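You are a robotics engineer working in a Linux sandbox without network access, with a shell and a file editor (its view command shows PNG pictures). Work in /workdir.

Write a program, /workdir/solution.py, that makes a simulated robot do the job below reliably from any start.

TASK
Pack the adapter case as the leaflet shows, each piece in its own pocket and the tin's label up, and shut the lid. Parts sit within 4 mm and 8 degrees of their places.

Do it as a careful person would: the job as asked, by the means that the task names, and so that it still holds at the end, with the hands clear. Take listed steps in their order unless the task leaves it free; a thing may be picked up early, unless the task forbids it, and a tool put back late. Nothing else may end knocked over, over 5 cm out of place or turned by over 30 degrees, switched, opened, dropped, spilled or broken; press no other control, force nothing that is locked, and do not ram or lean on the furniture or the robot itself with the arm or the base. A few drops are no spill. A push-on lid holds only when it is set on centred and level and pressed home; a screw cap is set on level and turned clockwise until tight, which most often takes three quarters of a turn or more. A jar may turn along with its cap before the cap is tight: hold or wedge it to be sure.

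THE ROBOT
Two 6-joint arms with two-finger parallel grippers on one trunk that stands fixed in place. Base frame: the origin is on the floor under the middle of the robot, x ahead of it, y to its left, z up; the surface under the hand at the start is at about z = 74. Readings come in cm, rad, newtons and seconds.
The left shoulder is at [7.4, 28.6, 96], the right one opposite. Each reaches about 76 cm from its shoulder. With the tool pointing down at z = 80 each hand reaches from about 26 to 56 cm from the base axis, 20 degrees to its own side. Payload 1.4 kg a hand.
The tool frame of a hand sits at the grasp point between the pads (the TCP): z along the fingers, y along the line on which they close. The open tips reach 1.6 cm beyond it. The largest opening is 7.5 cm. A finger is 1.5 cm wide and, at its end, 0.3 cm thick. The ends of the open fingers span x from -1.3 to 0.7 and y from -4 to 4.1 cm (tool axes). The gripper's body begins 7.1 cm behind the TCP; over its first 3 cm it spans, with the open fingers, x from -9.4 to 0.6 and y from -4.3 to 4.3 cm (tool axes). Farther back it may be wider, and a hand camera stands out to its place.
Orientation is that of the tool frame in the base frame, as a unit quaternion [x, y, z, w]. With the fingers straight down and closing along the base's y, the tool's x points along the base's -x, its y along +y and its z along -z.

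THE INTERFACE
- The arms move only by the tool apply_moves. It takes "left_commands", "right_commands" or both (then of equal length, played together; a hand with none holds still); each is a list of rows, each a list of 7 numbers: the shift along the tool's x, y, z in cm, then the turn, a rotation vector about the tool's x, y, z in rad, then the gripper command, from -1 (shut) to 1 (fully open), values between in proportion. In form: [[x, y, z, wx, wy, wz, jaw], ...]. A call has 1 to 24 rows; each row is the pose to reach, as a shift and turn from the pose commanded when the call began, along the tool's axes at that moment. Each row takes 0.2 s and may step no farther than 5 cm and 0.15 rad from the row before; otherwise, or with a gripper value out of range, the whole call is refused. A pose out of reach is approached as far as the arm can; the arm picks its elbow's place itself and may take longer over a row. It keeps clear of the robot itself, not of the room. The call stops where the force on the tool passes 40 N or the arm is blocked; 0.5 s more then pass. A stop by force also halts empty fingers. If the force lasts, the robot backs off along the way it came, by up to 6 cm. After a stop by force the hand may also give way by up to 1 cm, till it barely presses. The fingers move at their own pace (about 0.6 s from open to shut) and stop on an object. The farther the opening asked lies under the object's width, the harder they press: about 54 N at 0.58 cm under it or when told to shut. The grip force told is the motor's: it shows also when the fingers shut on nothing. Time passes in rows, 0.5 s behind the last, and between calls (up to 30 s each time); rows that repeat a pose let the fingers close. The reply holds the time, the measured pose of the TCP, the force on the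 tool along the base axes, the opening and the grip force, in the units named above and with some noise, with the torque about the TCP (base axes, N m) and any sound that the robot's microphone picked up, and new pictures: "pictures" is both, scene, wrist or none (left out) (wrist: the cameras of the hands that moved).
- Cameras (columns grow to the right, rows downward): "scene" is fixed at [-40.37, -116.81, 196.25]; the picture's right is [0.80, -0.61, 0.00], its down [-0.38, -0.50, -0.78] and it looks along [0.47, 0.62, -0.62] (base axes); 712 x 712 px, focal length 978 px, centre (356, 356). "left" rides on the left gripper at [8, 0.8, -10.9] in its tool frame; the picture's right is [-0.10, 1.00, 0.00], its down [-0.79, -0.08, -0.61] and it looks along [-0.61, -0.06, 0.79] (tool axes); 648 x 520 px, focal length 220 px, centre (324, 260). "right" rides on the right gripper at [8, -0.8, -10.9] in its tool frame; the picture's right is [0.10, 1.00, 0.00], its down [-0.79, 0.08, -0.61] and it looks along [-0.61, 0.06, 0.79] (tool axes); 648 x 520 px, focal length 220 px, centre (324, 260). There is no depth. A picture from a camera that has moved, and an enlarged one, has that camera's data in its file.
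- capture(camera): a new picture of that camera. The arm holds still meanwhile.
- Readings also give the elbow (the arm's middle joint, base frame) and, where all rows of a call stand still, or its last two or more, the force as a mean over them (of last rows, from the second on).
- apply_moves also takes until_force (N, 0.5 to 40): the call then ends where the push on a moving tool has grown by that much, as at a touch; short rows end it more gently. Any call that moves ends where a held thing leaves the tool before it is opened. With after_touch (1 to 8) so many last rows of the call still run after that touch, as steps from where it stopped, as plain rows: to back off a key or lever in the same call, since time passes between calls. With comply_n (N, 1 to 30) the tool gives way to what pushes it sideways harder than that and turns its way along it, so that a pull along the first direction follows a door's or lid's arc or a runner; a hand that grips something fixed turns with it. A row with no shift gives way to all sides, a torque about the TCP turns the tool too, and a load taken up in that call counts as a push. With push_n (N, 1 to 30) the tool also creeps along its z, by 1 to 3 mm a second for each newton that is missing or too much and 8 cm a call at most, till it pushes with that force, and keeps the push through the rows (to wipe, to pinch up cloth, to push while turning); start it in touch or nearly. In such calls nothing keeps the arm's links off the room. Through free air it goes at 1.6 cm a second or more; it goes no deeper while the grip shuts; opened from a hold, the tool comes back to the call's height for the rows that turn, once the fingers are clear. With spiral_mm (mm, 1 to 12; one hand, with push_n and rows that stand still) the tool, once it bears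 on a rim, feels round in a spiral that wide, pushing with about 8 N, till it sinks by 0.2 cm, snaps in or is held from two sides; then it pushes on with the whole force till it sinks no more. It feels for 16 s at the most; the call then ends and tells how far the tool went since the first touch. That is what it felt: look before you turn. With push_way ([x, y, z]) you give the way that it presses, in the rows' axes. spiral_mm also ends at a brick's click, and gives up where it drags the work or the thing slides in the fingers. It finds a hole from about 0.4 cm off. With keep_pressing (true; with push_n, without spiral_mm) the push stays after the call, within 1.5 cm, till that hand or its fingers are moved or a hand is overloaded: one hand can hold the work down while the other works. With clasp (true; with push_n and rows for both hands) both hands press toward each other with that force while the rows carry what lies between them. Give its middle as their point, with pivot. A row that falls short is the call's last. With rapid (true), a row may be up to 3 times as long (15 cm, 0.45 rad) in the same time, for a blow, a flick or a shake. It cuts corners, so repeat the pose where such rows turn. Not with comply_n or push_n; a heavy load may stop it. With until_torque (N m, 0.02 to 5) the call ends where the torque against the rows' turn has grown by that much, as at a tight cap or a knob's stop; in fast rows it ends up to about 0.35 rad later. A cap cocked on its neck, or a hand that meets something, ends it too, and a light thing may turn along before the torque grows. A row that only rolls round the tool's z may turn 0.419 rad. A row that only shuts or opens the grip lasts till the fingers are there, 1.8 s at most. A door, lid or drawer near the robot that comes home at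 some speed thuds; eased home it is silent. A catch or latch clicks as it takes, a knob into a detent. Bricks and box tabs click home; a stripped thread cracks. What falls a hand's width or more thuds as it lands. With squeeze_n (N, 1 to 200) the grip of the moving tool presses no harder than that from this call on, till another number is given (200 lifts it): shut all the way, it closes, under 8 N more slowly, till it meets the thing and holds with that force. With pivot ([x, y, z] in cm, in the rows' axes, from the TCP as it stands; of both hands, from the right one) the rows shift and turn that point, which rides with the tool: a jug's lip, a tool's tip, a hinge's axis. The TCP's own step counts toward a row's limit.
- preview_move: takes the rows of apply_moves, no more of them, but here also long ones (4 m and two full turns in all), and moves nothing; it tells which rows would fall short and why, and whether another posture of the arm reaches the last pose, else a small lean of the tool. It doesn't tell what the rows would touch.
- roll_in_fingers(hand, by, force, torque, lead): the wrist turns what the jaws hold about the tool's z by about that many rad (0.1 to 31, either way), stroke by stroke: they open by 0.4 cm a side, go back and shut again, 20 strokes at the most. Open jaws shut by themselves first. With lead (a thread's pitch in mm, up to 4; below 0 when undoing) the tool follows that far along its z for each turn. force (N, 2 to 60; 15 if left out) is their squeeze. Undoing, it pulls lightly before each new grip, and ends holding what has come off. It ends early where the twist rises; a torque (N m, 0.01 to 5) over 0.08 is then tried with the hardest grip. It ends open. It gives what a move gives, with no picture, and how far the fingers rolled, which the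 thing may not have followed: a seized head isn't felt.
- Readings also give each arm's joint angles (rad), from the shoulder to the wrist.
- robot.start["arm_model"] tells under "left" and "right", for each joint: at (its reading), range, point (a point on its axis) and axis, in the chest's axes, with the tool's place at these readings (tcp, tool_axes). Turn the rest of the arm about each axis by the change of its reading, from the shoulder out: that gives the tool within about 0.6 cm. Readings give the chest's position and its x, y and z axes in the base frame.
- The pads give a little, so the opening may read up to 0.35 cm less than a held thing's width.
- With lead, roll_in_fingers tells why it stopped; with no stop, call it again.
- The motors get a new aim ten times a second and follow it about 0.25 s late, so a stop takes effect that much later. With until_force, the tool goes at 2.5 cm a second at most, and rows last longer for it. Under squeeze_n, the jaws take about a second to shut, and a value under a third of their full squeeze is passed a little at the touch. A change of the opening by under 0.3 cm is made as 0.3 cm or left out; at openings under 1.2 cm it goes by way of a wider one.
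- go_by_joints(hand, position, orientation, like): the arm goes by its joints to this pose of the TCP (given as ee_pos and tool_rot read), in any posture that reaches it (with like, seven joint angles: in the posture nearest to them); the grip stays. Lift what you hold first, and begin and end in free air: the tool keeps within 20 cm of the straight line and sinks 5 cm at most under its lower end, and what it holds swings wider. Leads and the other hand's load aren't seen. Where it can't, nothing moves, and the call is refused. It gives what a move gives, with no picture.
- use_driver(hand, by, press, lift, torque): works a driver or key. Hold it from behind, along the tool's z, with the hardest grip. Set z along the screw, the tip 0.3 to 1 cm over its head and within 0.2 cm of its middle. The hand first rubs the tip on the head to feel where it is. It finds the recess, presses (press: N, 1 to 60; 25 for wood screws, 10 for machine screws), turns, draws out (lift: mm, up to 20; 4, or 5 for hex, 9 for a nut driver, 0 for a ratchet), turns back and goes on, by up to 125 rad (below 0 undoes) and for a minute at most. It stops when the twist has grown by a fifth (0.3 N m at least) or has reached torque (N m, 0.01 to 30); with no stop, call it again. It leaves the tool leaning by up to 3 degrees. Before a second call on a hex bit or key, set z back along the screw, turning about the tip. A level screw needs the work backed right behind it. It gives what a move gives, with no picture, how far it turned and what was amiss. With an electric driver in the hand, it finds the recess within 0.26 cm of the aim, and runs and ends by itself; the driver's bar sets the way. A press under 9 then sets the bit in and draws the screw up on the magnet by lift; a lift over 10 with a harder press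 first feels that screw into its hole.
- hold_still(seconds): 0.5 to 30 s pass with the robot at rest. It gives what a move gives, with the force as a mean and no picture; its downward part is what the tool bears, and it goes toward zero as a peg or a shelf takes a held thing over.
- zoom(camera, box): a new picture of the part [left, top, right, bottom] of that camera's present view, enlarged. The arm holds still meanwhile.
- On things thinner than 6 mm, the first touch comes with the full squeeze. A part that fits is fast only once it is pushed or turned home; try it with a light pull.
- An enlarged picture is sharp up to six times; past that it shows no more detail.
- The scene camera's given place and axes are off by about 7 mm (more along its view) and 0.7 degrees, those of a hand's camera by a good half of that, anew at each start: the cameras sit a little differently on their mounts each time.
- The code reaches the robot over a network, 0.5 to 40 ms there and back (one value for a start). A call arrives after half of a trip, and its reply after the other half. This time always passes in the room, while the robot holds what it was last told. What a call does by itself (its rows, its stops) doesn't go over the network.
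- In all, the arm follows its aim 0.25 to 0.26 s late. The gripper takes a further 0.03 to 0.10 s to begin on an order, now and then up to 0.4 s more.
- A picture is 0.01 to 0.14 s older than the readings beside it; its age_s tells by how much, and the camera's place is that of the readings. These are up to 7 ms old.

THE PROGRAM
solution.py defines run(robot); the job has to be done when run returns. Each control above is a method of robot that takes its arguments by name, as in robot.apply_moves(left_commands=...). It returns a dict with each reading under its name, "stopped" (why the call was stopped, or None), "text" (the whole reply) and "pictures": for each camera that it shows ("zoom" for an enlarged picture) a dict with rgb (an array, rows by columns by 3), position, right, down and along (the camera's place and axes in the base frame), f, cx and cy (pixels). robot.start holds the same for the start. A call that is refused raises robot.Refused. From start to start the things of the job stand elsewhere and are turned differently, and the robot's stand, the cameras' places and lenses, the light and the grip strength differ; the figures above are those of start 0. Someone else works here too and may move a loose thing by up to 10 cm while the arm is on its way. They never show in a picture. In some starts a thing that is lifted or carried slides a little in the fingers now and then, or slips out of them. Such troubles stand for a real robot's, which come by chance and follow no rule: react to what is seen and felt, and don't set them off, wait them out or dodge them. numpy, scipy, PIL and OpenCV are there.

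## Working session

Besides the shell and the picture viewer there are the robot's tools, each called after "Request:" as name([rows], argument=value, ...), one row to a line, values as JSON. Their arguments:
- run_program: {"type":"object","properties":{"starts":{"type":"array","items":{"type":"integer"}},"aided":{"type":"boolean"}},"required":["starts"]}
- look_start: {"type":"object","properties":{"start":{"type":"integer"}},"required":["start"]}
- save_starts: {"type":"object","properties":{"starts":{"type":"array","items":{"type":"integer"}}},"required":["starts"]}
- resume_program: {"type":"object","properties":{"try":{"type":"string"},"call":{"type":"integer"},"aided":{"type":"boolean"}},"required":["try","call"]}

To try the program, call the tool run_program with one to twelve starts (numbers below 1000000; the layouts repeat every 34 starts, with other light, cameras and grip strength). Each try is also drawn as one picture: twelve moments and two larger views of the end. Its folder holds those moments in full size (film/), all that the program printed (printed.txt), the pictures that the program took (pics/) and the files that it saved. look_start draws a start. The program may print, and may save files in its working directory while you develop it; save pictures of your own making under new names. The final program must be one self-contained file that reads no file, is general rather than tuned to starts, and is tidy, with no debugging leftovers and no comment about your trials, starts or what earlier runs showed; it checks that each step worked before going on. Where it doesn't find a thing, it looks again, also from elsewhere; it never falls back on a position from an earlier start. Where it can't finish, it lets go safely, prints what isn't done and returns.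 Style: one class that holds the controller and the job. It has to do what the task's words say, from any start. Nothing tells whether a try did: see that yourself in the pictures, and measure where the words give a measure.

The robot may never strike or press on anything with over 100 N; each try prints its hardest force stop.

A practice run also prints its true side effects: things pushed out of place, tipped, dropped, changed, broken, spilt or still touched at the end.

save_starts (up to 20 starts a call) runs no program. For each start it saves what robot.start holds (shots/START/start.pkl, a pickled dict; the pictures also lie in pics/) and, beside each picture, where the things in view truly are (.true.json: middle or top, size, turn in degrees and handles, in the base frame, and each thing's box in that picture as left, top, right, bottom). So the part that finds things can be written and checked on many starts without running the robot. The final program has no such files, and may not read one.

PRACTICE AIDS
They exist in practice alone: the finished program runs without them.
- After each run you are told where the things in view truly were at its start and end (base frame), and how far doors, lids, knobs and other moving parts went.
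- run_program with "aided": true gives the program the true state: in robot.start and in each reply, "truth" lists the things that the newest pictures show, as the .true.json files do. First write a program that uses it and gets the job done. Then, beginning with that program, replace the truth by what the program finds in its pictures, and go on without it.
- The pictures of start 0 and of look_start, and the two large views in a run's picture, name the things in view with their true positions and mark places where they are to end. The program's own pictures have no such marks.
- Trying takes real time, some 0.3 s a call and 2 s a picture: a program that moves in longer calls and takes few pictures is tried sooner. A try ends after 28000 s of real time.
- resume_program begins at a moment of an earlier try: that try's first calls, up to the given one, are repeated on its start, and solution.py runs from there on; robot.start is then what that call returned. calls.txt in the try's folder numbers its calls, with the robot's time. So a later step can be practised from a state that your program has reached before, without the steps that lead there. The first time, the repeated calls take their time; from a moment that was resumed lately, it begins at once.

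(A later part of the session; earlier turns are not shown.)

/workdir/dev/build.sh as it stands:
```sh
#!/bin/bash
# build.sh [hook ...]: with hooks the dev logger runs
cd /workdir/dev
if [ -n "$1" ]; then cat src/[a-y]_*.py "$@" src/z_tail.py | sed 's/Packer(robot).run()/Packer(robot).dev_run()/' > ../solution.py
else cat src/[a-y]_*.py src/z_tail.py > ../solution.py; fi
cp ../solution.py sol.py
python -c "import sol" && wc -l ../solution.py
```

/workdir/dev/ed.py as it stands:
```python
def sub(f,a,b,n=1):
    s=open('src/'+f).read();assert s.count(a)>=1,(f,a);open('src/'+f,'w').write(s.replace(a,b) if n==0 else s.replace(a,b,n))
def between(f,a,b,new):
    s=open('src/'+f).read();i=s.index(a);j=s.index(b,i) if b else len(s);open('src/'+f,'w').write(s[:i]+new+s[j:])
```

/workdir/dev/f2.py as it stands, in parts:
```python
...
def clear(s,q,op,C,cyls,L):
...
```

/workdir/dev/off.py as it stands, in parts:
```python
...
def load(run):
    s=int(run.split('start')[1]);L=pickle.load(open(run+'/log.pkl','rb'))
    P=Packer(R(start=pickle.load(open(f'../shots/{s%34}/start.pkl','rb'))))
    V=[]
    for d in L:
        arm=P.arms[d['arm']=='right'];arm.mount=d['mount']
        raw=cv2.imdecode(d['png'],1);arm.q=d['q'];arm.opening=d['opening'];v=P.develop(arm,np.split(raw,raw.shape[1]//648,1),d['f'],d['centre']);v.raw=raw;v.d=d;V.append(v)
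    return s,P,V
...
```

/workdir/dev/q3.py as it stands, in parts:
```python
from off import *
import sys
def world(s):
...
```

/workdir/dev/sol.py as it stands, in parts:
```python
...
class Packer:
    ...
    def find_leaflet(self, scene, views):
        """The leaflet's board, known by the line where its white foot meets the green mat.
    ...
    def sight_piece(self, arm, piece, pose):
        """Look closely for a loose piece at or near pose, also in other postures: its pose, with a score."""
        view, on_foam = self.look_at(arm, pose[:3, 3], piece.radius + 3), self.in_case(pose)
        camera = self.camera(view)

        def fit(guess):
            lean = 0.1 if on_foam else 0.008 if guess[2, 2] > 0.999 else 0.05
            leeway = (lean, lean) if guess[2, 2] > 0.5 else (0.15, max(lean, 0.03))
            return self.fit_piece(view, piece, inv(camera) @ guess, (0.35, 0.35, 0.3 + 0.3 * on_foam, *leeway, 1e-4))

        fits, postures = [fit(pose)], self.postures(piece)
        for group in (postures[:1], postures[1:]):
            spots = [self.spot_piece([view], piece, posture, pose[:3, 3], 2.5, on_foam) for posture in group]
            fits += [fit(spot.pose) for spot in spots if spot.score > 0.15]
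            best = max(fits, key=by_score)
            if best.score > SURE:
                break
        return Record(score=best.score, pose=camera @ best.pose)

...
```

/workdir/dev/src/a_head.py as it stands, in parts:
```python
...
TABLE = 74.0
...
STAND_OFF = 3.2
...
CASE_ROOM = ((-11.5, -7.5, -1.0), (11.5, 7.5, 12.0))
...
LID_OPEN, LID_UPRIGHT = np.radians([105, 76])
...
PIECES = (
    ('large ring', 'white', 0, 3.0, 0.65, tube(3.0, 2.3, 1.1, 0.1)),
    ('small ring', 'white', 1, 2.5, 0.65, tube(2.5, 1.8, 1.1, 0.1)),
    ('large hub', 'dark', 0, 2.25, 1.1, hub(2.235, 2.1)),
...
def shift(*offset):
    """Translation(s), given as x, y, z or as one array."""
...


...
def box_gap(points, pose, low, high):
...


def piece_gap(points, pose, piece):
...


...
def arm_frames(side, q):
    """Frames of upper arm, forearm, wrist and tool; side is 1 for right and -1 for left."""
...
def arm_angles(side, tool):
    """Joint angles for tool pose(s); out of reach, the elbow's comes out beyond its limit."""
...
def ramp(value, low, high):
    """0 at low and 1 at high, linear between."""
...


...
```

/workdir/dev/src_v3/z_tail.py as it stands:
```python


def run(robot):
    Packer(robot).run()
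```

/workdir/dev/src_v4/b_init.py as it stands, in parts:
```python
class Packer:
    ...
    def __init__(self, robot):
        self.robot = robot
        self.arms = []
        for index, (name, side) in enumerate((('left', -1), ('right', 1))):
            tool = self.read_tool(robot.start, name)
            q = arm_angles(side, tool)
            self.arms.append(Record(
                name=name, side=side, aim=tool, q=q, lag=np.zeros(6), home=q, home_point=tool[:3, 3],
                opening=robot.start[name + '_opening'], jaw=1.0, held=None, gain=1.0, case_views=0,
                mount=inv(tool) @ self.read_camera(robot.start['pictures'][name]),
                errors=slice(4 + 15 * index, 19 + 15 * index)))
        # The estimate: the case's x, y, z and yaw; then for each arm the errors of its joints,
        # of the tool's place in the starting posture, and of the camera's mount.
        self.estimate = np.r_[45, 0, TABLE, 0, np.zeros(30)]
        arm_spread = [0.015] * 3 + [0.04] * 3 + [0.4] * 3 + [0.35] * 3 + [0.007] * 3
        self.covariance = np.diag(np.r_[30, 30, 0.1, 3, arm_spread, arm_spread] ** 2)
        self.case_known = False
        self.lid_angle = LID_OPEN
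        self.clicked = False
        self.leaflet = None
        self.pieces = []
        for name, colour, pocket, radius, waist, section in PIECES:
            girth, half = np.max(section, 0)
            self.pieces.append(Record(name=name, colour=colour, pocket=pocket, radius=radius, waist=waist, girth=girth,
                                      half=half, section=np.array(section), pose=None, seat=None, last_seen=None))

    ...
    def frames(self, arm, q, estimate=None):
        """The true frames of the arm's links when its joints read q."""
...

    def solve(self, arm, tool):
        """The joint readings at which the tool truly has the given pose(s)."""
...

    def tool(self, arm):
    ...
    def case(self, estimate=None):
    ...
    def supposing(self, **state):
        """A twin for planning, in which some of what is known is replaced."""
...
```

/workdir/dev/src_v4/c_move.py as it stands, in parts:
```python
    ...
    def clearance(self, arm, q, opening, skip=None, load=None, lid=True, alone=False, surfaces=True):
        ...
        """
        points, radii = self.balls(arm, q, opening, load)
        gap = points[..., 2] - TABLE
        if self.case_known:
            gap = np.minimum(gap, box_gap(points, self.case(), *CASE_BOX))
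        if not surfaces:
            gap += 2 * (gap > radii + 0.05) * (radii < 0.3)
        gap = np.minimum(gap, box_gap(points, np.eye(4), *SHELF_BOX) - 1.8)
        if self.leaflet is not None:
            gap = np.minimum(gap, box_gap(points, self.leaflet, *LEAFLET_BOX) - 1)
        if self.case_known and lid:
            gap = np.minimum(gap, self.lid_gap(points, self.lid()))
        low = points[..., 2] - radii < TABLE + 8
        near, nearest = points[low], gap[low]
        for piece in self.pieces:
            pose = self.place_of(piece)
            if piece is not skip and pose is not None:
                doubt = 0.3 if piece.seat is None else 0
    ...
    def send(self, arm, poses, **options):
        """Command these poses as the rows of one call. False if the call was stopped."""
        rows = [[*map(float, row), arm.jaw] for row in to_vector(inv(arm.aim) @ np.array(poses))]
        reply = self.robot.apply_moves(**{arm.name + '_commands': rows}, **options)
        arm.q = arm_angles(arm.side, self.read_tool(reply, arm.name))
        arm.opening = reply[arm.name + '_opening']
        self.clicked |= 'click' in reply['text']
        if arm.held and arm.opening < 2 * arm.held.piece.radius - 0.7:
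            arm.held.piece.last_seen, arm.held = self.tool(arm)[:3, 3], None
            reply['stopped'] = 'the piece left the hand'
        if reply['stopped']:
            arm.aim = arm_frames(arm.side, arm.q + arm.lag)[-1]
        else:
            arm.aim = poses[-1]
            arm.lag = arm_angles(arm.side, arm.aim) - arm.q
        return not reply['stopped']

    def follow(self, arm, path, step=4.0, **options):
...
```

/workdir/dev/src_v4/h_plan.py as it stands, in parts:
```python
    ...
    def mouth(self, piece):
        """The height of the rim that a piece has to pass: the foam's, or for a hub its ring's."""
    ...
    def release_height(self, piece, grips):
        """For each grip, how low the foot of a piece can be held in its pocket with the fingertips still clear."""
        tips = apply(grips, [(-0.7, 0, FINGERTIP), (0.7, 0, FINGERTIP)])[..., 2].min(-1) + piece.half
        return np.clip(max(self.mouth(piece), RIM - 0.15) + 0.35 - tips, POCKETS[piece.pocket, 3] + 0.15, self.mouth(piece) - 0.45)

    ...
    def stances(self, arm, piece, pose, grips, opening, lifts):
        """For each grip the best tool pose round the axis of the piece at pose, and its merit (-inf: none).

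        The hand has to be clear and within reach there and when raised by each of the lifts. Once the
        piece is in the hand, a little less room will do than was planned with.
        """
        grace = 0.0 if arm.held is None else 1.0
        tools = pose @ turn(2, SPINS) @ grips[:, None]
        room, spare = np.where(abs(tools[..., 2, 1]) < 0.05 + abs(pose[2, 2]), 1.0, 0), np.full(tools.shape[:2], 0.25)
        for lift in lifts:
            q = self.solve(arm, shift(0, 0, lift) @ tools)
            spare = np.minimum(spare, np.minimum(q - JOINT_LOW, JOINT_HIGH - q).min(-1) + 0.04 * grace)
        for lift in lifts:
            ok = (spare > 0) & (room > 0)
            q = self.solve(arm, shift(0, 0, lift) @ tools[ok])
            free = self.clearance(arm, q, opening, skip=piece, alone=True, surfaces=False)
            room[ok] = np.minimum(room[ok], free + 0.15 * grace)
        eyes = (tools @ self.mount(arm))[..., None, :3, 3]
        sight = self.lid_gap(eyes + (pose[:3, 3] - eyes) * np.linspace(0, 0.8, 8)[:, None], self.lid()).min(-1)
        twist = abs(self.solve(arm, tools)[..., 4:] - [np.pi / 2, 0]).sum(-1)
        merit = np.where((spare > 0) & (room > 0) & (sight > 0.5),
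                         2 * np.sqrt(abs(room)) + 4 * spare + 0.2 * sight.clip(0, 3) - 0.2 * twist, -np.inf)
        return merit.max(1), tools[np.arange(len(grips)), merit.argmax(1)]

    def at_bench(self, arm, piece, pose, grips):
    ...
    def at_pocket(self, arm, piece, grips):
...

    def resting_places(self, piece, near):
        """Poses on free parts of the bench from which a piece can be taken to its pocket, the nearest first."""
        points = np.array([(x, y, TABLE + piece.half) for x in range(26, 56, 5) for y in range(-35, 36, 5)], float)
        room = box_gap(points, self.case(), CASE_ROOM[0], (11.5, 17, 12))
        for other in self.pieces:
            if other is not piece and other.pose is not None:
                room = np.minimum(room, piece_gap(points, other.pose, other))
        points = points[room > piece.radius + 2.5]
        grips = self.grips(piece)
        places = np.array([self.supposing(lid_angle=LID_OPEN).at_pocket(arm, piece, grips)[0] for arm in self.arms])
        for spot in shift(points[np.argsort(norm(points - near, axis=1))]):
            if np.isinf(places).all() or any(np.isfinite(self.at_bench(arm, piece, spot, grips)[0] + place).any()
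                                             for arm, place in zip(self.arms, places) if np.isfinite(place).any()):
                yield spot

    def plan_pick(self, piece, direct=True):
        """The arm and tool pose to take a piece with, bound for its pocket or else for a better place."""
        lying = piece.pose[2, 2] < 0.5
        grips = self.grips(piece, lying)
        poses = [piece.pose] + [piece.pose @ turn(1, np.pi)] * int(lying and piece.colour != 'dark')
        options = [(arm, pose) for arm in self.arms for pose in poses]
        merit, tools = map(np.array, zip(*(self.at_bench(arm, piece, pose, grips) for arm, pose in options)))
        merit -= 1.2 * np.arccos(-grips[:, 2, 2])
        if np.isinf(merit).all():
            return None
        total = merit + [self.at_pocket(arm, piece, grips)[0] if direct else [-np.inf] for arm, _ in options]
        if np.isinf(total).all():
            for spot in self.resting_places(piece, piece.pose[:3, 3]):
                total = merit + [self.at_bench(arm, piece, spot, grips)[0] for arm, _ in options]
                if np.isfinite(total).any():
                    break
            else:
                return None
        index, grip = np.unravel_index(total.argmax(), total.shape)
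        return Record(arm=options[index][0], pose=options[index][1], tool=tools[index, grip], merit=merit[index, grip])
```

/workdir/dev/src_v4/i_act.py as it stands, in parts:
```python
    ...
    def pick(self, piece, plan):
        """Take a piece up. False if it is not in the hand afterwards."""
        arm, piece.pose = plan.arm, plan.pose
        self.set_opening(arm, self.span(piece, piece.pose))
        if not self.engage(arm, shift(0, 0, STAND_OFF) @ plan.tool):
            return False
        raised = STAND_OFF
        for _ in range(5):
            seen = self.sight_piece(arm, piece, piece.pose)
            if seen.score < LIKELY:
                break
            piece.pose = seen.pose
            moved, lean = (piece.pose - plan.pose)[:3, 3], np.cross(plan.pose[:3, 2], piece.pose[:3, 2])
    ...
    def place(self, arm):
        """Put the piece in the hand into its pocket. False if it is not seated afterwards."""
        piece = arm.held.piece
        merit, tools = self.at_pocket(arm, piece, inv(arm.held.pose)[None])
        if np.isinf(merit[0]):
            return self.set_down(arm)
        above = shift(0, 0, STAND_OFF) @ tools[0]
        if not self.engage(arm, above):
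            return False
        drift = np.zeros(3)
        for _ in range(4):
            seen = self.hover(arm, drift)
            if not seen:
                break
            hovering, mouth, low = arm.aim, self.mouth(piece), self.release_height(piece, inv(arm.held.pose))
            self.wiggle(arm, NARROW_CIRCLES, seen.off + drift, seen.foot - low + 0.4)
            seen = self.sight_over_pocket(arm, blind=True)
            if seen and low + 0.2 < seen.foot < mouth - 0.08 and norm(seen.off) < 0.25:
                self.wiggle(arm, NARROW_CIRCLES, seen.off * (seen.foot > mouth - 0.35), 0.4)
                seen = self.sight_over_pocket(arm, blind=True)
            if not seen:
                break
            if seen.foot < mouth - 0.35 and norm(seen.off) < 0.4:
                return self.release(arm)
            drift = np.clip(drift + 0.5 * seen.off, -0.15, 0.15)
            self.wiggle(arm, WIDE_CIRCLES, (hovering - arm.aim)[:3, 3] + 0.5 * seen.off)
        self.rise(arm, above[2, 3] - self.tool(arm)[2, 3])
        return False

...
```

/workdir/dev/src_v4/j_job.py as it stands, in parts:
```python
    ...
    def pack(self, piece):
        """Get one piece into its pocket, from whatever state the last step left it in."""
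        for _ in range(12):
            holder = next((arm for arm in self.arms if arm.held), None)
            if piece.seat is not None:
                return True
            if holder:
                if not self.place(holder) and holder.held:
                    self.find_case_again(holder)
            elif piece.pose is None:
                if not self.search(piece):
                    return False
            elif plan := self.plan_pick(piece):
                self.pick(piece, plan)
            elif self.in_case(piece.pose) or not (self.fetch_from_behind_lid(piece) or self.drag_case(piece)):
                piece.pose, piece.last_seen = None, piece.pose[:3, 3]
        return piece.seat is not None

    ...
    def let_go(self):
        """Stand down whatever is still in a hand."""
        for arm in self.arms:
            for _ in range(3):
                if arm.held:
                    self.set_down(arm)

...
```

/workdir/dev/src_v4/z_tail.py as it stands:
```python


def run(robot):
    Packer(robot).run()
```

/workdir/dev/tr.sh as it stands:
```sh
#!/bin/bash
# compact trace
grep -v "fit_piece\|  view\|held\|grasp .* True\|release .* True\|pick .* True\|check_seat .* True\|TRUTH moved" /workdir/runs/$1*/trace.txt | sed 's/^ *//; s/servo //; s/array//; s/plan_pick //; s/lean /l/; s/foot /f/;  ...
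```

```bash
cd /workdir/dev; python - <<'E'
from ed import *
# 1
sub('c_move.py',"""        if reply['stopped']:
            arm.aim = arm_frames(arm.side, arm.q + arm.lag)[-1]
        else:
            arm.aim = poses[-1]
            arm.lag = arm_angles(arm.side, arm.aim) - arm.q
        return not reply['stopped']
""","""        if reply['stopped'] or 'out of reach' in reply['text']:
            arm.aim = arm_frames(arm.side, arm.q + arm.lag)[-1]
            return False
        arm.aim = poses[-1]
        arm.lag = arm_angles(arm.side, arm.aim) - arm.q
        return True
""")
sub('c_move.py',"False if the call was stopped.","False if the call was stopped or fell short.")
sub('c_move.py',"""        if arm.held and arm.opening < 2 * arm.held.piece.radius - 0.7:
            arm.held.piece.last_seen, arm.held = self.tool(arm)[:3, 3], None
            reply['stopped'] = 'the piece left the hand'
""","""        lost = arm.held and arm.opening < 2 * arm.held.piece.radius - 0.7
        if lost:
            arm.held.piece.last_seen, arm.held = self.tool(arm)[:3, 3], None
""")
sub('c_move.py',"""        arm.lag = arm_angles(arm.side, arm.aim) - arm.q
        return True
""","""        arm.lag = arm_angles(arm.side, arm.aim) - arm.q
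        return not lost
""")
# 2
sub('a_head.py',"DRAWS = ","UPPER_ARM_BOX = ((-6.5, -6.5, -8.0), (6.5, 6.5, 26.0))\nDRAWS = ")
sub('c_move.py',"""        if self.leaflet is not None:
            gap = np.minimum(gap, box_gap(points, self.leaflet""","""        hand = radii < 3.2
        gap[..., hand] = np.minimum(gap[..., hand], box_gap(points[..., hand, :], self.frames(arm, q)[0], *UPPER_ARM_BOX))
        if self.leaflet is not None:
            gap = np.minimum(gap, box_gap(points, self.leaflet""")
# 3
sub('b_init.py',"held=None, gain=1.0, case_views=0,","held=None, gain=1.0, case_views=0, setbacks=[],")
sub('h_plan.py',"""        twist = abs(self.solve(arm, tools)[..., 4:] - [np.pi / 2, 0]).sum(-1)
        merit = np.where((spare > 0) & (room > 0) & (sight > 0.5),
                         2 * np.sqrt(abs(room)) + 4 * spare + 0.2 * sight.clip(0, 3) - 0.2 * twist, -np.inf)
""","""        q = self.solve(arm, tools)
        cost = 0.2 * abs(q[..., 4:] - [np.pi / 2, 0]).sum(-1)
        for setback in arm.setbacks:
            cost += 0.5 * ramp(norm(q - setback, axis=-1), 0.7, 0.1)
        merit = np.where((spare > 0) & (room > 0) & (sight > 0.5),
                         2 * np.sqrt(abs(room)) + 4 * spare + 0.2 * sight.clip(0, 3) - cost, -np.inf)
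""")
sub('h_plan.py',"""        piece is in the hand, a little less room will do than was planned with.
""","""        piece is in the hand, a little less room will do than was planned with. Postures that have
        failed with this piece count for less.
""")
sub('i_act.py',"""        arm, piece.pose = plan.arm, plan.pose
""","""        arm, piece.pose = plan.arm, plan.pose
        arm.setbacks.append(self.solve(arm, plan.tool))
""")
sub('i_act.py',"""        above = shift(0, 0, STAND_OFF) @ tools[0]
""","""        above = shift(0, 0, STAND_OFF) @ tools[0]
        arm.setbacks.append(self.solve(arm, tools[0]))
""")
sub('j_job.py',"""        for _ in range(12):
""","""        for arm in self.arms:
            arm.setbacks.clear()
        for _ in range(12):
""")
for f in ('b_init.py','h_plan.py','i_act.py','j_job.py'):
    s=open('src/'+f).read().replace('setbacks','tried').replace('for setback in','for posture in').replace('q - setback','q - posture');open('src/'+f,'w').write(s)
sub('h_plan.py',"""Postures that have
        failed with this piece count for less.""","""Postures that were
        already tried for this piece count for less.""")
# 4
sub('h_plan.py',"self.mouth(piece) - 0.45)","self.mouth(piece) - 0.2)")
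sub('i_act.py',"if seen.foot < mouth - 0.35 and norm(seen.off) < 0.4:","if seen.foot < max(mouth - 0.35, low - 0.05) and norm(seen.off) < 0.4:")
sub('a_head.py',"3.0, 0.65, tube","3.0, 0.72, tube");sub('a_head.py',"2.5, 0.65, tube","2.5, 0.72, tube")
between('h_plan.py',"    def resting_places","    def plan_pick",'''    def resting_places(self, piece, near):
        """Poses on free parts of the bench from which a piece can be taken to its pocket; near and easy ones first."""
        points = np.array([(x, y, TABLE + piece.half) for x in range(26, 56, 4) for y in range(-36, 37, 4)], float)
        room = box_gap(points, self.case(), CASE_ROOM[0], (11.5, 17, 12))
        for other in self.pieces:
            if other is not piece and other.pose is not None:
                room = np.minimum(room, piece_gap(points, other.pose, other))
        points = points[room > piece.radius + 2.5]
        grips, awkward = self.grips(piece), []
        fitting = [np.isfinite(self.supposing(lid_angle=LID_OPEN).at_pocket(arm, piece, grips)[0]) for arm in self.arms]
        for spot in shift(points[np.argsort(norm(points - near, axis=1))]):
            merits = [self.at_bench(arm, piece, spot, grips[fits])[0].max() for arm, fits in zip(self.arms, fitting) if fits.any()]
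            if not merits or max(merits) > 2.6:
                yield spot
            elif np.isfinite(max(merits)):
                awkward.append(spot)
        yield from awkward

''')
E
./build.sh; cat q4.py; cat s5.py
```

```text
1596 ../solution.py
from q3 import *
# feasibility of all picks and routes with true places
for s in eval(sys.argv[1]):
    P=world(s);o=[];t=time.time();slow=0
    for a in P.arms: a.q=P.solve(a,shift(26,-44*a.side,100)@pointing_down(-0.6*a.side,0))
    def go(arm,pose,what):
        global slow
        ot=P.other(arm);pk=P.solve(ot,shift(26,-44*ot.side,100)@pointing_down(-0.6*ot.side,0))
        t=time.time()
        if norm(ot.q-pk)>0.01:
            if P.route(ot,pk) is None: o.append('NOPARK')
            ot.q=pk
        q0=arm.q;g=P.solve(arm,pose);r=P.route(arm,g);arm.q=g;slow=max(slow,time.time()-t)
        if r is None:
            o.append('NOROUTE-'+what)
            if len(sys.argv)>2:
                for q in (q0,g):
                    pts,rr=P.balls(arm,q,arm.opening if arm.held else (arm.jaw+1)*3.75,arm.held)
                    out={'table':pts[:,2]-TABLE,'case':box_gap(pts,P.case(),*CASE_BOX),'shelf':box_gap(pts,np.eye(4),*SHELF_BOX)-1.8,'leaf':99+rr if P.leaflet is None else box_gap(pts,P.leaflet,*LEAFLET_BOX)-1,'lid':P.lid_gap(pts,P.lid())}
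                    for p in P.pieces:
                        if P.place_of(p) is not None: out[p.name]=piece_gap(pts,P.place_of(p),p)
                    res={k:(float((g_-rr).min().round(2)),int((g_-rr).argmin())) for k,g_ in out.items()}
                    print(q.round(2),P.frames(arm,q)[-1][:3,3].round(1),sorted(res.items(),key=lambda x:x[1][0])[:3],len(rr))
    for i,p in enumerate(P.pieces):
        if p.pose is None: o.append('?');p.seat=P.pocket_pose(p);continue
        pl=P.plan_pick(p);tag=''
        if pl is None:
            P.lid_angle=LID_UPRIGHT;pl=P.plan_pick(p,False);tag='L'
        if pl is None: o.append('FAIL%d'%i)
        else:
            arm=pl.arm;arm.jaw=2*P.span(p,pl.pose)/7.5-1;go(arm,shift(0,0,3.2)@pl.tool,'pick%d'%i)
            grip=inv(pl.tool)@pl.pose;arm.held=R(piece=p,pose=grip);arm.opening=2*p.radius;p.pose=None
            m,tl=P.at_pocket(arm,p,inv(grip)[None])
            if np.isinf(m[0]) or tag: tag+='R'
            else: go(arm,shift(0,0,3.2)@tl[0],'place%d'%i)
            arm.held=None;arm.jaw=2*min(2*p.radius+0.5,7.5)/7.5-1
            o.append('%s%d%s'%(arm.name[0],round(np.degrees(np.arccos(-pl.tool[2,2]))),tag))
            if tag: arm.q=P.solve(arm,shift(26,-44*arm.side,100)@pointing_down(-0.6*arm.side,0))
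        P.lid_angle=LID_OPEN;p.pose=None;p.seat=P.pocket_pose(p)
    print(s,' '.join(o),'%.0fs slow %.1f'%(time.time()-t,slow),flush=True)
from q3 import *
for s,i in ((1,0),(16,8),(9,1),(12,7),(16,5),(23,2),(27,2),(28,9),(29,9),(31,2),(32,6),(33,5)):
    P=world(s);p=P.pieces[i]
    for q in P.pieces[:i]: q.pose=None;q.seat=P.pocket_pose(q)
    t=time.time();a=P.plan_pick(p);b=P.supposing(lid_angle=LID_UPRIGHT).plan_pick(p,False);d=P.plan_drag(p)
    print(s,p.name,a and round(a.merit,1),b and round(b.merit,1),'room %.1f'%P.case_room(),d.move is not None and (round(d.merit,1),d.move.round(1),(d.estimate-P.estimate)[:4].round(2)),'%.0fs'%(time.time()-t))
```

```bash
cd /workdir/dev; python - <<'E'
import pickle
from q3 import *
out={}
for s in range(34):
    P=world(s);t=P.leaflet
    if s==31: out[s]=t@shift(0,-2.4,0);continue
    P.leaflet=None;P.find_leaflet(pickle.load(open(f'../shots/{s}/start.pkl','rb'))['pictures']['scene'],[]);out[s]=P.leaflet
    if s in (8,25): out[s]=out[s]@shift(-5,0,0)
pickle.dump(out,open('leaf.pkl','wb'))
E
sed -i "s|^    if lf: P.leaflet=.*|    P.leaflet=pickle.load(open('leaf.pkl','rb'))[s]|" q3.py
(python q4.py "range(0,17)" > a.txt 2>&1 &  python q4.py "range(17,34)" > b.txt 2>&1; wait); cat a.txt b.txt
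```

```text
0 l29 l0 l15 l15 r0 r0 r0 r15 r0 r29 l0 5s slow 0.5
1 l48LR l0 l29 l0 r29 r22 r15 r15 r15 r0 l15 4s slow 0.2
2 l0 l22 l0 l0 r15 r22 r0 r8 r8 r0 l0 10s slow 1.8
3 l8 l15 l0 l0 l15 r15 r8 r8 r15 r15 l0 8s slow 2.0
4 l44 l15 l8 l0 l22 l15 r22 r15 r15 l0 l8 7s slow 1.0
5 l35 l15 r29 l8 r15 r8 r8 r0 r8 r15 l15 6s slow 1.2
6 l29 l15 l29 l15 l35 l40 r51 r44 r35 l29 l29 4s slow 0.1
7 r48 l48 l54 l44 r35 r15 r22 l15 r22 r29 l35 11s slow 3.3
8 l29 l0 l0 ? r44 l8 r35 l15 l0 l0 l0 4s slow 0.6
9 l29 l40LR l0 l0 r29 r29 r35 r40 r15 r22 r29 5s slow 0.3
10 l0 l29 l8 l8 r0 r8 l29 l22 r15 r22 l15 9s slow 1.8
11 l0 l0 l0 l29 r15 r22 r15 r8 r0 r0 l8 22s slow 3.3
12 l15 l29 l15 l35 r15 r22 l0 r0LR r29 l22 l0 7s slow 1.0
13 l29 l0 l15 l15 l15 r8 r8 r0 r22 r22 l0 7s slow 2.0
14 l35R r35 r29 l8R r0 l22R r48 r22 r0 r8 r22 7s slow 1.6
15 l0 l22 l0 l0 r35 l0 l35 r0 r22 r22 l0 9s slow 0.7
16 l29 l15 l22 l15 l15 r51LR r15 r8 FAIL8 l15 l0 13s slow 4.5
17 l0 l0 l0 l8 l29 r0 r0 r22 r8 r0 l0 4s slow 0.2
18 l0 l22 l0 l0 r15 l8 r15 l15 l0 r22 l0 7s slow 0.5
19 l0 r8 l0 l15 r0 r0 r0 r0 r8 r29 l22 5s slow 0.1
20 l22 l15 l22 l22 l48 l8 l0 l35 l8 l15 l0 8s slow 1.7
21 l35 l15 l15 l15 l15 l51 l40 l35 l8 l29 l0 19s slow 3.0
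22 l8 l15 l0 l0 r29 r22 r15 r8 r22 r15 l35 5s slow 0.3
23 l0 l22 l0LR l0 r0 r22 r29 r29 r8 r0 l29 6s slow 1.3
24 l48 l40 l40 l40 l29 l51 l15 l8 l29 l29 l15 9s slow 1.9
25 l29 l8 l29 l40 r35 r29 r29 r22 r22 r15 l22 4s slow 0.4
26 r29 l51 r0 l35 r8 r15 r22 r29 r0 r8 r22 14s slow 3.8
27 l29 l0 l35LR l15 r22 r22 r22 r8 r8 r0 r0 6s slow 1.4
28 l48 l48 l51 r40 r0 r0 r22 r22 r22 r0LR l15 12s slow 2.5
29 l22 l35 l29 l35 r8 r15 r15 r22 r22 l0LR l8 6s slow 0.9
30 l0 l35 l0 l0 l8 l22 l29 l15 l0 l0 l8 8s slow 1.8
31 l0 l0 l8LR l0 r15 l8 r29 l15 r0 r0 l0 7s slow 1.9
32 l29 l15 l22 l15 l15 l22 r15LR r8 l15 l15 l0 9s slow 1.7
33 l29 l0 l22 l8 r15 r40LR r0 r0 r40 r29 l35 10s slow 1.3
```

```bash
cd /workdir/dev; ./build.sh hook_log.py
```

```text
1673 ../solution.py
```

Request:
run_program(starts=[50,69,48,41], aided=true)

```text
start 50: the program ran to its end; ended at 1263 s after 457 calls; force stops 0; side effects: none; picture: runs/025_start50/film.png
truly, at the start (base frame, cm): adapter case middle [49.1, 8.3, 75.3], turned -168.0 degrees; large pilot ring middle [55.2, 38.2, 75.1], turned 101.0 degrees; large drive hub middle [36.2, 29.3, 76.1], turned 92.0 degrees; small pilot ring middle [46.3, 33.8, 75.1], turned -87.0 degrees; small drive hub middle [24.2, 38.4, 75.9], turned 80.0 degrees; red injector sleeve middle [29.6, -3.5, 75.6], turned -14.0 degrees; yellow injector sleeve middle [55.0, -5.2, 75.6], turned 6.0 degrees; purple injector sleeve middle [42.4, -33.7, 75.6], turned 92.0 degrees; blue injector sleeve middle [52.2, -22.0, 75.6], turned -107.0 degrees; brass adapter middle [67.1, 0.7, 76.1], turned 73.0 degrees; brass adapter middle [30.5, 17.3, 76.1], turned 170.0 degrees; seal tin middle [48.5, 23.8, 75.3], turned 28.0 degrees; adapter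 case lid middle [51.6, -3.6, 83.3], turned to 105.0 degrees (shut 0.0, open 105.0); leaflet middle [70.6, -28.0, 87.3], turned -89.0 degrees
truly, at the end (base frame, cm): adapter case middle [46.4, 11.4, 75.3], turned -179.0 degrees; large pilot ring middle [53.3, 8.5, 76.1], turned 4.0 degrees; large drive hub middle [53.2, 8.6, 77.1], turned 78.0 degrees; small pilot ring middle [53.1, 15.2, 76.1], turned -131.0 degrees; small drive hub middle [53.1, 15.3, 76.9], turned -31.0 degrees; red injector sleeve middle [47.7, 7.8, 76.4], turned 30.0 degrees; yellow injector sleeve middle [57.7, -10.6, 75.2], turned -69.0 degrees; purple injector sleeve middle [41.2, 7.6, 76.4], turned 116.0 degrees; blue injector sleeve middle [37.6, 7.5, 76.4], turned -105.0 degrees; brass adapter middle [47.8, 15.0, 76.9], turned 69.0 degrees; brass adapter middle [44.6, 14.9, 76.9], turned -159.0 degrees; seal tin middle [38.9, 14.6, 76.3], turned 37.0 degrees; o-ring carton middle [36.5, -54.5, 74.8], turned -96.0 degrees; nozzle carton middle [45.5, -54.5, 74.9], turned -82.0 degrees; brown mailer left inner wall middle [33.0, -66.9, 74.1], turned to -0.0 degrees (shut 90.0, open 0.0); brown mailer left wall top middle [33.0, -70.0, 74.1], turned to -0.0 degrees (shut 90.0, open 0.0)
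truly, parts that move: adapter case lid turns from 0 (shut) to 105 (open) degrees: 105 at the start, 79 to 105 on the way, 105 at the end; brown mailer left inner wall turns from 90 (shut) to 0 (open) degrees: -0 at the start, -0 to -0 on the way, -0 at the end; brown mailer left wall top turns from 90 (shut) to 0 (open) degrees: -0 at the start, -0 to -0 on the way, -0 at the end
Not done: yellow sleeve not packed, lid not shut

start 69: the program ran to its end; ended at 744 s after 391 calls; force stops 0; side effects: none; picture: runs/025_start69/film.png
truly, at the start (base frame, cm): adapter case middle [48.5, 2.0, 75.3], turned -98.0 degrees; large pilot ring middle [71.1, 11.2, 75.1], turned 77.0 degrees; large drive hub middle [52.1, 22.4, 76.1], turned -100.0 degrees; small pilot ring middle [40.6, 21.6, 75.1], turned -97.0 degrees; small drive hub middle [29.5, 22.0, 75.9], turned -62.0 degrees; red injector sleeve middle [60.2, -21.1, 75.6], turned 17.0 degrees; yellow injector sleeve middle [31.5, -20.6, 75.6], turned 127.0 degrees; purple injector sleeve middle [36.3, 10.5, 75.6], turned -67.0 degrees; blue injector sleeve middle [32.3, -5.8, 75.6], turned 166.0 degrees; brass adapter middle [58.7, -29.0, 76.1], turned -158.0 degrees; brass adapter middle [36.4, -19.3, 76.1], turned 131.0 degrees; seal tin middle [29.9, 35.8, 75.3], turned 161.0 degrees; yellow square plug middle [29.0, 67.3, 74.8], turned 180.0 degrees; blue square plug middle [34.0, 67.3, 74.8], turned 180.0 degrees; red square plug middle [39.0, 67.3, 74.8], turned 180.0 degrees; green square plug middle [44.0, 67.3, 74.8], turned 180.0 degrees
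truly, at the end (base frame, cm): adapter case middle [48.5, 2.0, 75.3], turned -98.0 degrees; small pilot ring middle [45.7, 9.3, 76.1], turned -105.0 degrees; small drive hub middle [45.7, 9.3, 76.9], turned -70.0 degrees; red injector sleeve middle [52.3, 2.8, 76.4], turned 77.0 degrees; purple injector sleeve middle [51.3, -3.8, 76.4], turned -44.0 degrees; blue injector sleeve middle [50.9, -7.2, 76.4], turned -156.0 degrees; brass adapter middle [45.1, 3.9, 76.9], turned -114.0 degrees; seal tin middle [44.0, -4.8, 76.3], turned 79.0 degrees; o-ring carton middle [41.5, -59.5, 74.8], turned -96.0 degrees; yellow square plug middle [29.0, 67.3, 74.8], turned 180.0 degrees; blue square plug middle [34.0, 67.3, 74.8], turned 180.0 degrees; red square plug middle [39.0, 67.3, 74.8], turned 180.0 degrees; nozzle carton middle [50.5, -59.5, 74.9], turned -82.0 degrees; green square plug middle [44.0, 67.3, 74.8], turned 180.0 degrees; brown mailer left inner wall middle [38.0, -71.9, 74.1], turned to -0.0 degrees (shut 90.0, open 0.0); brown mailer left wall top middle [38.0, -75.0, 74.1], turned to -0.0 degrees (shut 90.0, open 0.0)
truly, parts that move: adapter case lid turns from 0 (shut) to 105 (open) degrees: 105 at the start, -0 to 105 on the way, -0 at the end; brown mailer left inner wall turns from 90 (shut) to 0 (open) degrees: -0 at the start, -0 to -0 on the way, -0 at the end; brown mailer left wall top turns from 90 (shut) to 0 (open) degrees: -0 at the start, -0 to -0 on the way, -0 at the end

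start 48: the program ran to its end; ended at 1001 s after 530 calls; force stops 0; side effects: none; picture: runs/025_start48/film.png
truly, at the start (base frame, cm): adapter case middle [49.4, -13.8, 75.3], turned 43.0 degrees; large pilot ring middle [65.4, 11.4, 75.1], turned -161.0 degrees; large drive hub middle [43.2, 12.8, 76.1], turned -82.0 degrees; small pilot ring middle [42.0, 20.5, 75.1], turned -108.0 degrees; small drive hub middle [55.0, 21.9, 75.9], turned -47.0 degrees; red injector sleeve middle [45.6, -37.4, 75.6], turned -95.0 degrees; yellow injector sleeve middle [53.3, 2.8, 75.6], turned -26.0 degrees; purple injector sleeve middle [32.4, -15.5, 75.6], turned 137.0 degrees; blue injector sleeve middle [38.7, -39.7, 75.6], turned -9.0 degrees; brass adapter middle [29.2, 1.4, 76.1], turned 11.0 degrees; brass adapter middle [34.4, -32.8, 76.1], turned 116.0 degrees; seal tin middle [31.9, 11.2, 75.3], turned 157.0 degrees; adapter case lid middle [41.1, -4.8, 83.3], turned to 105.0 degrees (shut 0.0, open 105.0)
truly, at the end (base frame, cm): adapter case middle [49.4, -13.8, 75.3], turned 43.0 degrees; large pilot ring middle [42.3, -16.2, 76.1], turned -126.0 degrees; large drive hub middle [42.3, -16.2, 77.1], turned -107.0 degrees; small pilot ring middle [46.9, -21.0, 76.1], turned -163.0 degrees; small drive hub middle [46.9, -21.0, 76.9], turned -124.0 degrees; red injector sleeve middle [46.0, -11.9, 76.4], turned -59.0 degrees; yellow injector sleeve middle [48.3, -9.8, 76.4], turned 5.0 degrees; purple injector sleeve middle [50.9, -7.5, 76.4], turned 165.0 degrees; blue injector sleeve middle [53.5, -5.1, 76.4], turned 37.0 degrees; brass adapter middle [50.8, -17.4, 76.9], turned -28.0 degrees; brass adapter middle [53.1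, -15.2, 76.9], turned 136.0 degrees; seal tin middle [57.2, -11.2, 76.3], turned 124.0 degrees; yellow square plug middle [29.0, 57.3, 74.8], turned 180.0 degrees; blue square plug middle [34.0, 57.3, 74.8], turned 180.0 degrees; red square plug middle [39.0, 57.3, 74.8], turned 180.0 degrees; green square plug middle [44.0, 57.3, 74.8], turned 180.0 degrees
truly, parts that move: adapter case lid turns from 0 (shut) to 105 (open) degrees: 105 at the start, -0 to 105 on the way, -0 at the end

start 41: the program ran to its end; ended at 950 s after 468 calls; force stops 0; side effects: none; picture: runs/025_start41/film.png
truly, at the start (base frame, cm): adapter case middle [52.4, -5.5, 75.3], turned 72.0 degrees; large pilot ring middle [39.0, 19.3, 75.1], turned -145.0 degrees; large drive hub middle [50.2, 13.1, 76.1], turned -160.0 degrees; small pilot ring middle [39.4, 40.2, 75.1], turned 132.0 degrees; small drive hub middle [56.9, 26.5, 75.9], turned -115.0 degrees; red injector sleeve middle [65.6, -22.8, 75.6], turned 13.0 degrees; yellow injector sleeve middle [33.5, 0.0, 75.6], turned 18.0 degrees; purple injector sleeve middle [28.1, -27.4, 75.6], turned 19.0 degrees; blue injector sleeve middle [35.4, -16.8, 75.6], turned -53.0 degrees; brass adapter middle [45.5, -30.1, 76.1], turned 18.0 degrees; brass adapter middle [53.9, -23.7, 76.1], turned -115.0 degrees; seal tin middle [29.9, 35.2, 75.3], turned -26.0 degrees; adapter case lid middle [40.8, -1.8, 83.3], turned to 105.0 degrees (shut 0.0, open 105.0)
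truly, at the end (base frame, cm): adapter case middle [52.4, -5.5, 75.3], turned 72.0 degrees; large pilot ring middle [47.5, -11.0, 76.1], turned -111.0 degrees; large drive hub middle [47.5, -11.0, 77.1], turned -170.0 degrees; small pilot ring middle [53.8, -13.0, 76.1], turned 36.0 degrees; yellow injector sleeve middle [49.6, -2.6, 76.4], turned 1.0 degrees; purple injector sleeve middle [50.6, 0.7, 76.4], turned 27.0 degrees; blue injector sleeve middle [51.6, 4.1, 76.4], turned -168.0 degrees; brass adapter middle [56.3, -4.9, 76.9], turned 55.0 degrees; brass adapter middle [55.5, -7.9, 76.9], turned -110.0 degrees; seal tin middle [57.8, 0.6, 76.3], turned -133.0 degrees; o-ring carton middle [41.5, -59.5, 74.8], turned -96.0 degrees; yellow square plug middle [29.0, 67.3, 74.8], turned 180.0 degrees; blue square plug middle [34.0, 67.3, 74.8], turned 180.0 degrees; red square plug middle [39.0, 67.3, 74.8], turned 180.0 degrees; green square plug middle [44.0, 67.3, 74.8], turned 180.0 degrees; nozzle carton middle [50.5, -59.5, 74.9], turned -82.0 degrees
truly, parts that move: adapter case lid turns from 0 (shut) to 105 (open) degrees: 105 at the start, -0 to 105 on the way, -0 at the end; brown mailer left inner wall turns from 90 (shut) to 0 (open) degrees: -0 at the start, -0 to -0 on the way, -0 at the end
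```

```bash
cd /workdir; dev/tr.sh 025_start50 | grep -v "^seat\|place .* True\|^\[ *-\?[0-9]" | cut -c1-130 | head -90; grep "TRUTH" runs/025_start50/trace.txt | grep -i yellow
```

```text
survey [] True 79.3s
['large ring'] ('left', 'tilt 29', ([54.5, 38. , 76.6])) 0.2s
['small ring'] ('left', 'tilt 15', ([46. , 33.9, 76.6])) 0.2s
['large hub'] ('left', 'tilt 22', ([35.7, 29.4, 78. ])) 0.2s
['small hub'] ('left', 'tilt 15', ([24. , 38.5, 77.7])) 0.2s
['red sleeve'] ('left', 'tilt 15', ([29.3, -3.1, 77. ])) 0.3s
['yellow sleeve'] None 0.1s
plan_lid [] ('right', 10, 10, np.float64(11.17)) 0.4s
sight_lid [] (None, np.float64(77.0)) 0.1s
swing_lid [] True 26.4s
['yellow sleeve'] ('right', 'tilt 51', ([54.5, -5.7, 76.8])) 0.3s
check_hold ['right'] False 3.4s
set_down ['right'] False 7.4s
set_down ['right'] True 10.9s
let_go [] None 10.9s
plan_lid [] ('right', 10, 10, np.float64(11.17)) 0.6s
sight_lid [] (None, np.float64(105.0)) 0.1s
swing_lid [] True 21.7s
fetch_from_behind_lid ['yellow sleeve'] True 85.1s
['yellow sleeve'] ('right', 'tilt 22', ([ 53.7, -12. , 77. ])) 0.2s
pick ['yellow sleeve'] False 13.5s
['yellow sleeve'] None 25.4s
fetch_from_behind_lid ['yellow sleeve'] False 25.5s
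plan_drag ['yellow sleeve'] (-inf, None) 162.4s
drag_case ['yellow sleeve'] False 162.4s
pick_out ['yellow sleeve'] ('0.69', ([ 57.9, -10.6, 75.2]), '0.01') 4.9s
search ['yellow sleeve'] True 29.7s
['yellow sleeve'] None 21.2s
fetch_from_behind_lid ['yellow sleeve'] False 20.4s
plan_drag ['yellow sleeve'] (-inf, None) 202.2s
drag_case ['yellow sleeve'] False 202.2s
sight_case [] False 0.5s
pick_out ['yellow sleeve'] ('0.69', ([ 57.9, -10.6, 75.2]), '0.00') 4.8s
search ['yellow sleeve'] True 27.2s
['yellow sleeve'] None 25.0s
fetch_from_behind_lid ['yellow sleeve'] False 22.2s
plan_drag ['yellow sleeve'] (-inf, None) 219.8s
drag_case ['yellow sleeve'] False 219.8s
sight_case [] False 0.7s
pick_out ['yellow sleeve'] ('0.69', ([ 57.8, -10.5, 75.2]), '0.00') 5.4s
search ['yellow sleeve'] True 29.3s
['yellow sleeve'] None 19.7s
fetch_from_behind_lid ['yellow sleeve'] False 20.7s
plan_drag ['yellow sleeve'] (-inf, None) 199.5s
drag_case ['yellow sleeve'] False 199.5s
sight_case [] False 0.6s
pick_out ['yellow sleeve'] ('0.69', ([ 57.8, -10.4, 75.2]), '0.00') 5.5s
search ['yellow sleeve'] True 31.9s
['yellow sleeve'] None 20.8s
fetch_from_behind_lid ['yellow sleeve'] False 20.1s
plan_drag ['yellow sleeve'] (-inf, None) 181.3s
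drag_case ['yellow sleeve'] False 181.3s
sight_case [] False 0.5s
pick_out ['yellow sleeve'] ('0.69', ([ 57.8, -10.5, 75.2]), '0.00') 4.3s
search ['yellow sleeve'] True 29.3s
let_go [] None 0.0s
['purple sleeve'] ('right', 'tilt 15', ([ 41.8, -33.6, 77. ])) 0.4s
slow route 3.4
['blue sleeve'] ('right', 'tilt 8', ([ 52.1, -21.9, 77. ])) 0.4s
['first adapter'] None 0.0s
fetch_from_behind_lid ['first adapter'] False 0.0s
plan_drag ['first adapter'] (np.float64(2.072867653519423), ([-3.51310143, 2.19508033, 0. ])) 0.8s
find_case_again ['left'] True 4.4s
drag_case ['first adapter'] True 47.4s
['first adapter'] None 0.0s
fetch_from_behind_lid ['first adapter'] False 0.0s
plan_drag ['first adapter'] (np.float64(2.2023877922091737), ([-2.04686784, 4.79227727, 0. ])) 0.8s
find_case_again ['left'] True 3.9s
drag_case ['first adapter'] True 42.6s
['first adapter'] ('left', 'tilt 51', ([66.7, 1.1, 78.4])) 0.1s
sight_piece ['left', 'first adapter'] ('0.44', ([67. , 0.6, 76.3]), '1.00') 4.2s
sight_piece ['left', 'first adapter'] ('0.36', ([67.3, 0.5, 76.3]), '1.00') 3.1s
sight_piece ['left', 'first adapter'] ('0.40', ([67.4, 0.5, 76.2]), '1.00') 3.0s
sight_case [] False 0.6s
sight_case [] False 0.6s
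place ['left'] False 177.0s
find_case_again ['left'] True 7.8s
sight_case [] False 0.5s
['second adapter'] ('left', 'tilt 15', ([30.1, 17.8, 78.6])) 0.4s
['tin'] ('left', 'tilt 0', ([48.3, 24. , 76.7])) 0.2s
['yellow sleeve'] None 21.5s
fetch_from_behind_lid ['yellow sleeve'] False 19.4s
plan_drag ['yellow sleeve'] (-inf, None) 364.3s
drag_case ['yellow sleeve'] False 364.3s
sight_case [] False 0.4s
pick_out ['yellow sleeve'] ('0.70', ([ 57.8, -10.5, 75.1]), '0.00') 4.2s
search ['yellow sleeve'] True 34.7s
['yellow sleeve'] None 21.9s
fetch_from_behind_lid ['yellow sleeve'] False 20.8s
plan_drag ['yellow sleeve'] (-inf, None) 326.8s
   TRUTH moved yellow injector sleeve [ 54.4 -11.9  77.8] [ 57.7 -10.6  75.2] 90
```

```bash
cd /workdir; grep -l "left the tool" runs/*/trace.txt; grep -n "left the tool" runs/02*/trace.txt | cut -c1-120; n=$(grep -n "swing_lid" runs/025_start50/trace.txt | head -1 | cut -d: -f1); sed -n "$n,+50p" runs/025_start50/trace.txt | cut -c1-140
```

```text
runs/018_start2/trace.txt
runs/021_start2/trace.txt
runs/023_start91/trace.txt
runs/023_start99/trace.txt
runs/021_start2/trace.txt:114:   !! 178.8 apply_moves stopped in row 5 (left hand): the held thing left the tool; the co
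runs/021_start2/trace.txt:191:   !! 270.3 apply_moves stopped in row 5 (left hand): the held thing left the tool; the co
runs/023_start91/trace.txt:22:   !! 74.3 apply_moves stopped in row 5 (left hand): the held thing left the tool; the com
runs/023_start99/trace.txt:524:   !! 560.7 apply_moves stopped in row 5 (left hand): the held thing left the tool; the c
   swing_lid [] True 26.4s
   plan_pick ['yellow sleeve'] ('right', 'tilt 51', array([54.5, -5.7, 76.8])) 0.3s
  view 52 pick yellow sleeve right 292.5
   fit_piece ['yellow sleeve'] 0.67 0.3s
   fit_piece ['yellow sleeve'] 0.67 0.2s
  view 53 pick yellow sleeve right 297.8
   fit_piece ['yellow sleeve'] 0.67 0.2s
   grasp ['right', 'yellow sleeve'] True 2.1s
  view 54 check_hold yellow sleeve right 301.2
   fit_piece ['yellow sleeve'] 0.61 0.2s
     held [0.51 0.03 1.24] -51.6 op 2.21
   pick ['yellow sleeve'] True 18.1s
  view 55 check_hold yellow sleeve right 304.2
   fit_piece ['yellow sleeve'] 0.23 0.2s
   fit_piece ['yellow sleeve'] 0.27 0.2s
   fit_piece ['yellow sleeve'] 0.28 0.2s
   sight_held [] False 0.7s
   check_hold ['right'] False 3.4s
   set_down ['right'] False 7.4s
  view 56 check_hold yellow sleeve right 306.6
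   fit_piece ['yellow sleeve'] 0.19 0.2s
   fit_piece ['yellow sleeve'] 0.34 0.2s
   fit_piece ['yellow sleeve'] 0.31 0.2s
     held [ 1.17 -0.02  1.68] -67.3 op 2.21
   TRUTH moved yellow injector sleeve [ 54.4 -11.9  77.8] [ 57.7 -10.6  75.2] 90
   set_down ['right'] True 10.9s
   let_go [] None 10.9s
   plan_lid [] ('right', 10, 10, np.float64(11.17)) 0.6s
  view 57 wide None right 318.4
   TRUTH moved adapter case lid [50.9 -0.2 84.6] [51.6 -3.6 83.3] None
  view 58 wide None right 330.7
   sight_lid [] (None, np.float64(105.0)) 0.1s
   swing_lid [] True 21.7s
   fetch_from_behind_lid ['yellow sleeve'] True 85.1s
   plan_pick ['yellow sleeve'] ('right', 'tilt 22', array([ 53.7, -12. ,  77. ])) 0.2s
  view 59 pick yellow sleeve right 338.8
   fit_piece ['yellow sleeve'] 0.27 0.3s
   fit_piece ['yellow sleeve'] 0.21 0.3s
   fit_piece ['yellow sleeve'] 0.62 0.3s
   fit_piece ['yellow sleeve'] 0.50 0.3s
   fit_piece ['yellow sleeve'] 0.07 0.3s
   fit_piece ['yellow sleeve'] 0.35 0.3s
   fit_piece ['yellow sleeve'] 0.14 0.2s
   fit_piece ['yellow sleeve'] 0.13 0.3s
   fit_piece ['yellow sleeve'] 0.20 0.2s
   fit_piece ['yellow sleeve'] 0.07 0.3s
   pick ['yellow sleeve'] False 13.5s
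   plan_pick ['yellow sleeve'] None 25.4s
   fetch_from_behind_lid ['yellow sleeve'] False 25.5s
   plan_drag ['yellow sleeve'] (-inf, None) 162.4s
   drag_case ['yellow sleeve'] False 162.4s
```

```bash
cd /workdir; for r in 025_start69 025_start48 025_start41; do echo == $r; dev/tr.sh $r | grep -v "^seat\|place .* True\|^\[ *-\?[0-9]" | cut -c1-100 | grep -v "^\['" | head -24; done
```

```text
== 025_start69
survey [] True 81.2s
plan_lid [] ('left', 10, 10, np.float64(10.42)) 0.4s
sight_lid [] (None, np.float64(80.0)) 0.1s
swing_lid [] True 45.0s
set_down ['left'] True 13.0s
let_go [] None 0.0s
plan_lid [] ('right', 8, 9, np.float64(7.7)) 0.8s
sight_lid [] (None, np.float64(105.0)) 0.1s
swing_lid [] True 26.3s
fetch_from_behind_lid ['large ring'] True 103.3s
inspect [] True 33.6s
plan_lid [] ('left', 30, 32, np.float64(30.42)) 1.4s
!! 735.7 apply_moves None ['heard: click']
sight_lid [] (None, np.float64(0.0)) 0.0s
swing_lid [] True 45.7s
shut_lid [] True 45.7s
let_go [] None 0.0s
== 025_start48
      3 sight_case [] False 0.6s
sight_case [] False 0.7s
survey [] True 139.6s
set_down ['left'] True 11.0s
pick ['large ring'] False 15.1s
sight_piece ['right', 'small ring'] ('0.21', ([42.2, 20.2, 75.7]), '1.00') 1.9s
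pick ['small ring'] False 20.6s
sight_case [] False 0.7s
pick_out ['small ring'] ('0.68', ([41.9, 20.2, 74.9]), '1.00') 2.5s
search ['small ring'] True 16.2s
sight_piece ['right', 'small ring'] ('0.20', ([42.2, 20.4, 75.7]), '1.00') 1.6s
pick ['small ring'] False 19.5s
sight_case [] False 0.6s
pick_out ['small ring'] ('0.68', ([41.9, 20.1, 75. ]), '1.00') 2.2s
search ['small ring'] True 15.5s
sight_piece ['right', 'small ring'] ('0.19', ([42.1, 20.3, 75.8]), '1.00') 1.4s
pick ['small ring'] False 15.1s
slow route 2.3
sight_case [] False 0.6s
pick_out ['small ring'] ('0.71', ([41.9, 20.1, 74.8]), '1.00') 2.4s
search ['small ring'] True 23.1s
set_down ['left'] True 14.7s
place ['right'] False 23.5s
find_case_again ['right'] True 8.1s
== 025_start41
sight_case [] False 0.8s
sight_case [] False 0.6s
sight_case [] False 0.4s
sight_case [] False 0.5s
sight_case [] False 0.4s
survey [] True 131.2s
sight_piece ['left', 'small ring'] ('0.01', ([38.9, 40. , 75. ]), '1.00') 1.3s
pick ['small ring'] False 13.0s
pick_out ['small ring'] ('0.71', ([40.6, 32.4, 75. ]), '1.00') 2.0s
search ['small ring'] True 6.6s
slow route 2.6
slow route 2.5
check_hold ['right'] False 5.4s
sight_over_pocket ['right'] None 7.4s
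place ['right'] False 80.3s
find_case_again ['right'] True 7.4s
check_hold ['right'] False 10.1s
sight_over_pocket ['right'] None 12.6s
place ['right'] False 150.2s
find_case_again ['right'] True 8.8s
inspect [] True 37.0s
plan_lid [] ('right', 26, 32, np.float64(25.82)) 0.8s
!! 940.0 apply_moves None ['heard: click']
sight_lid [] (None, np.float64(0.0)) 0.1s
```

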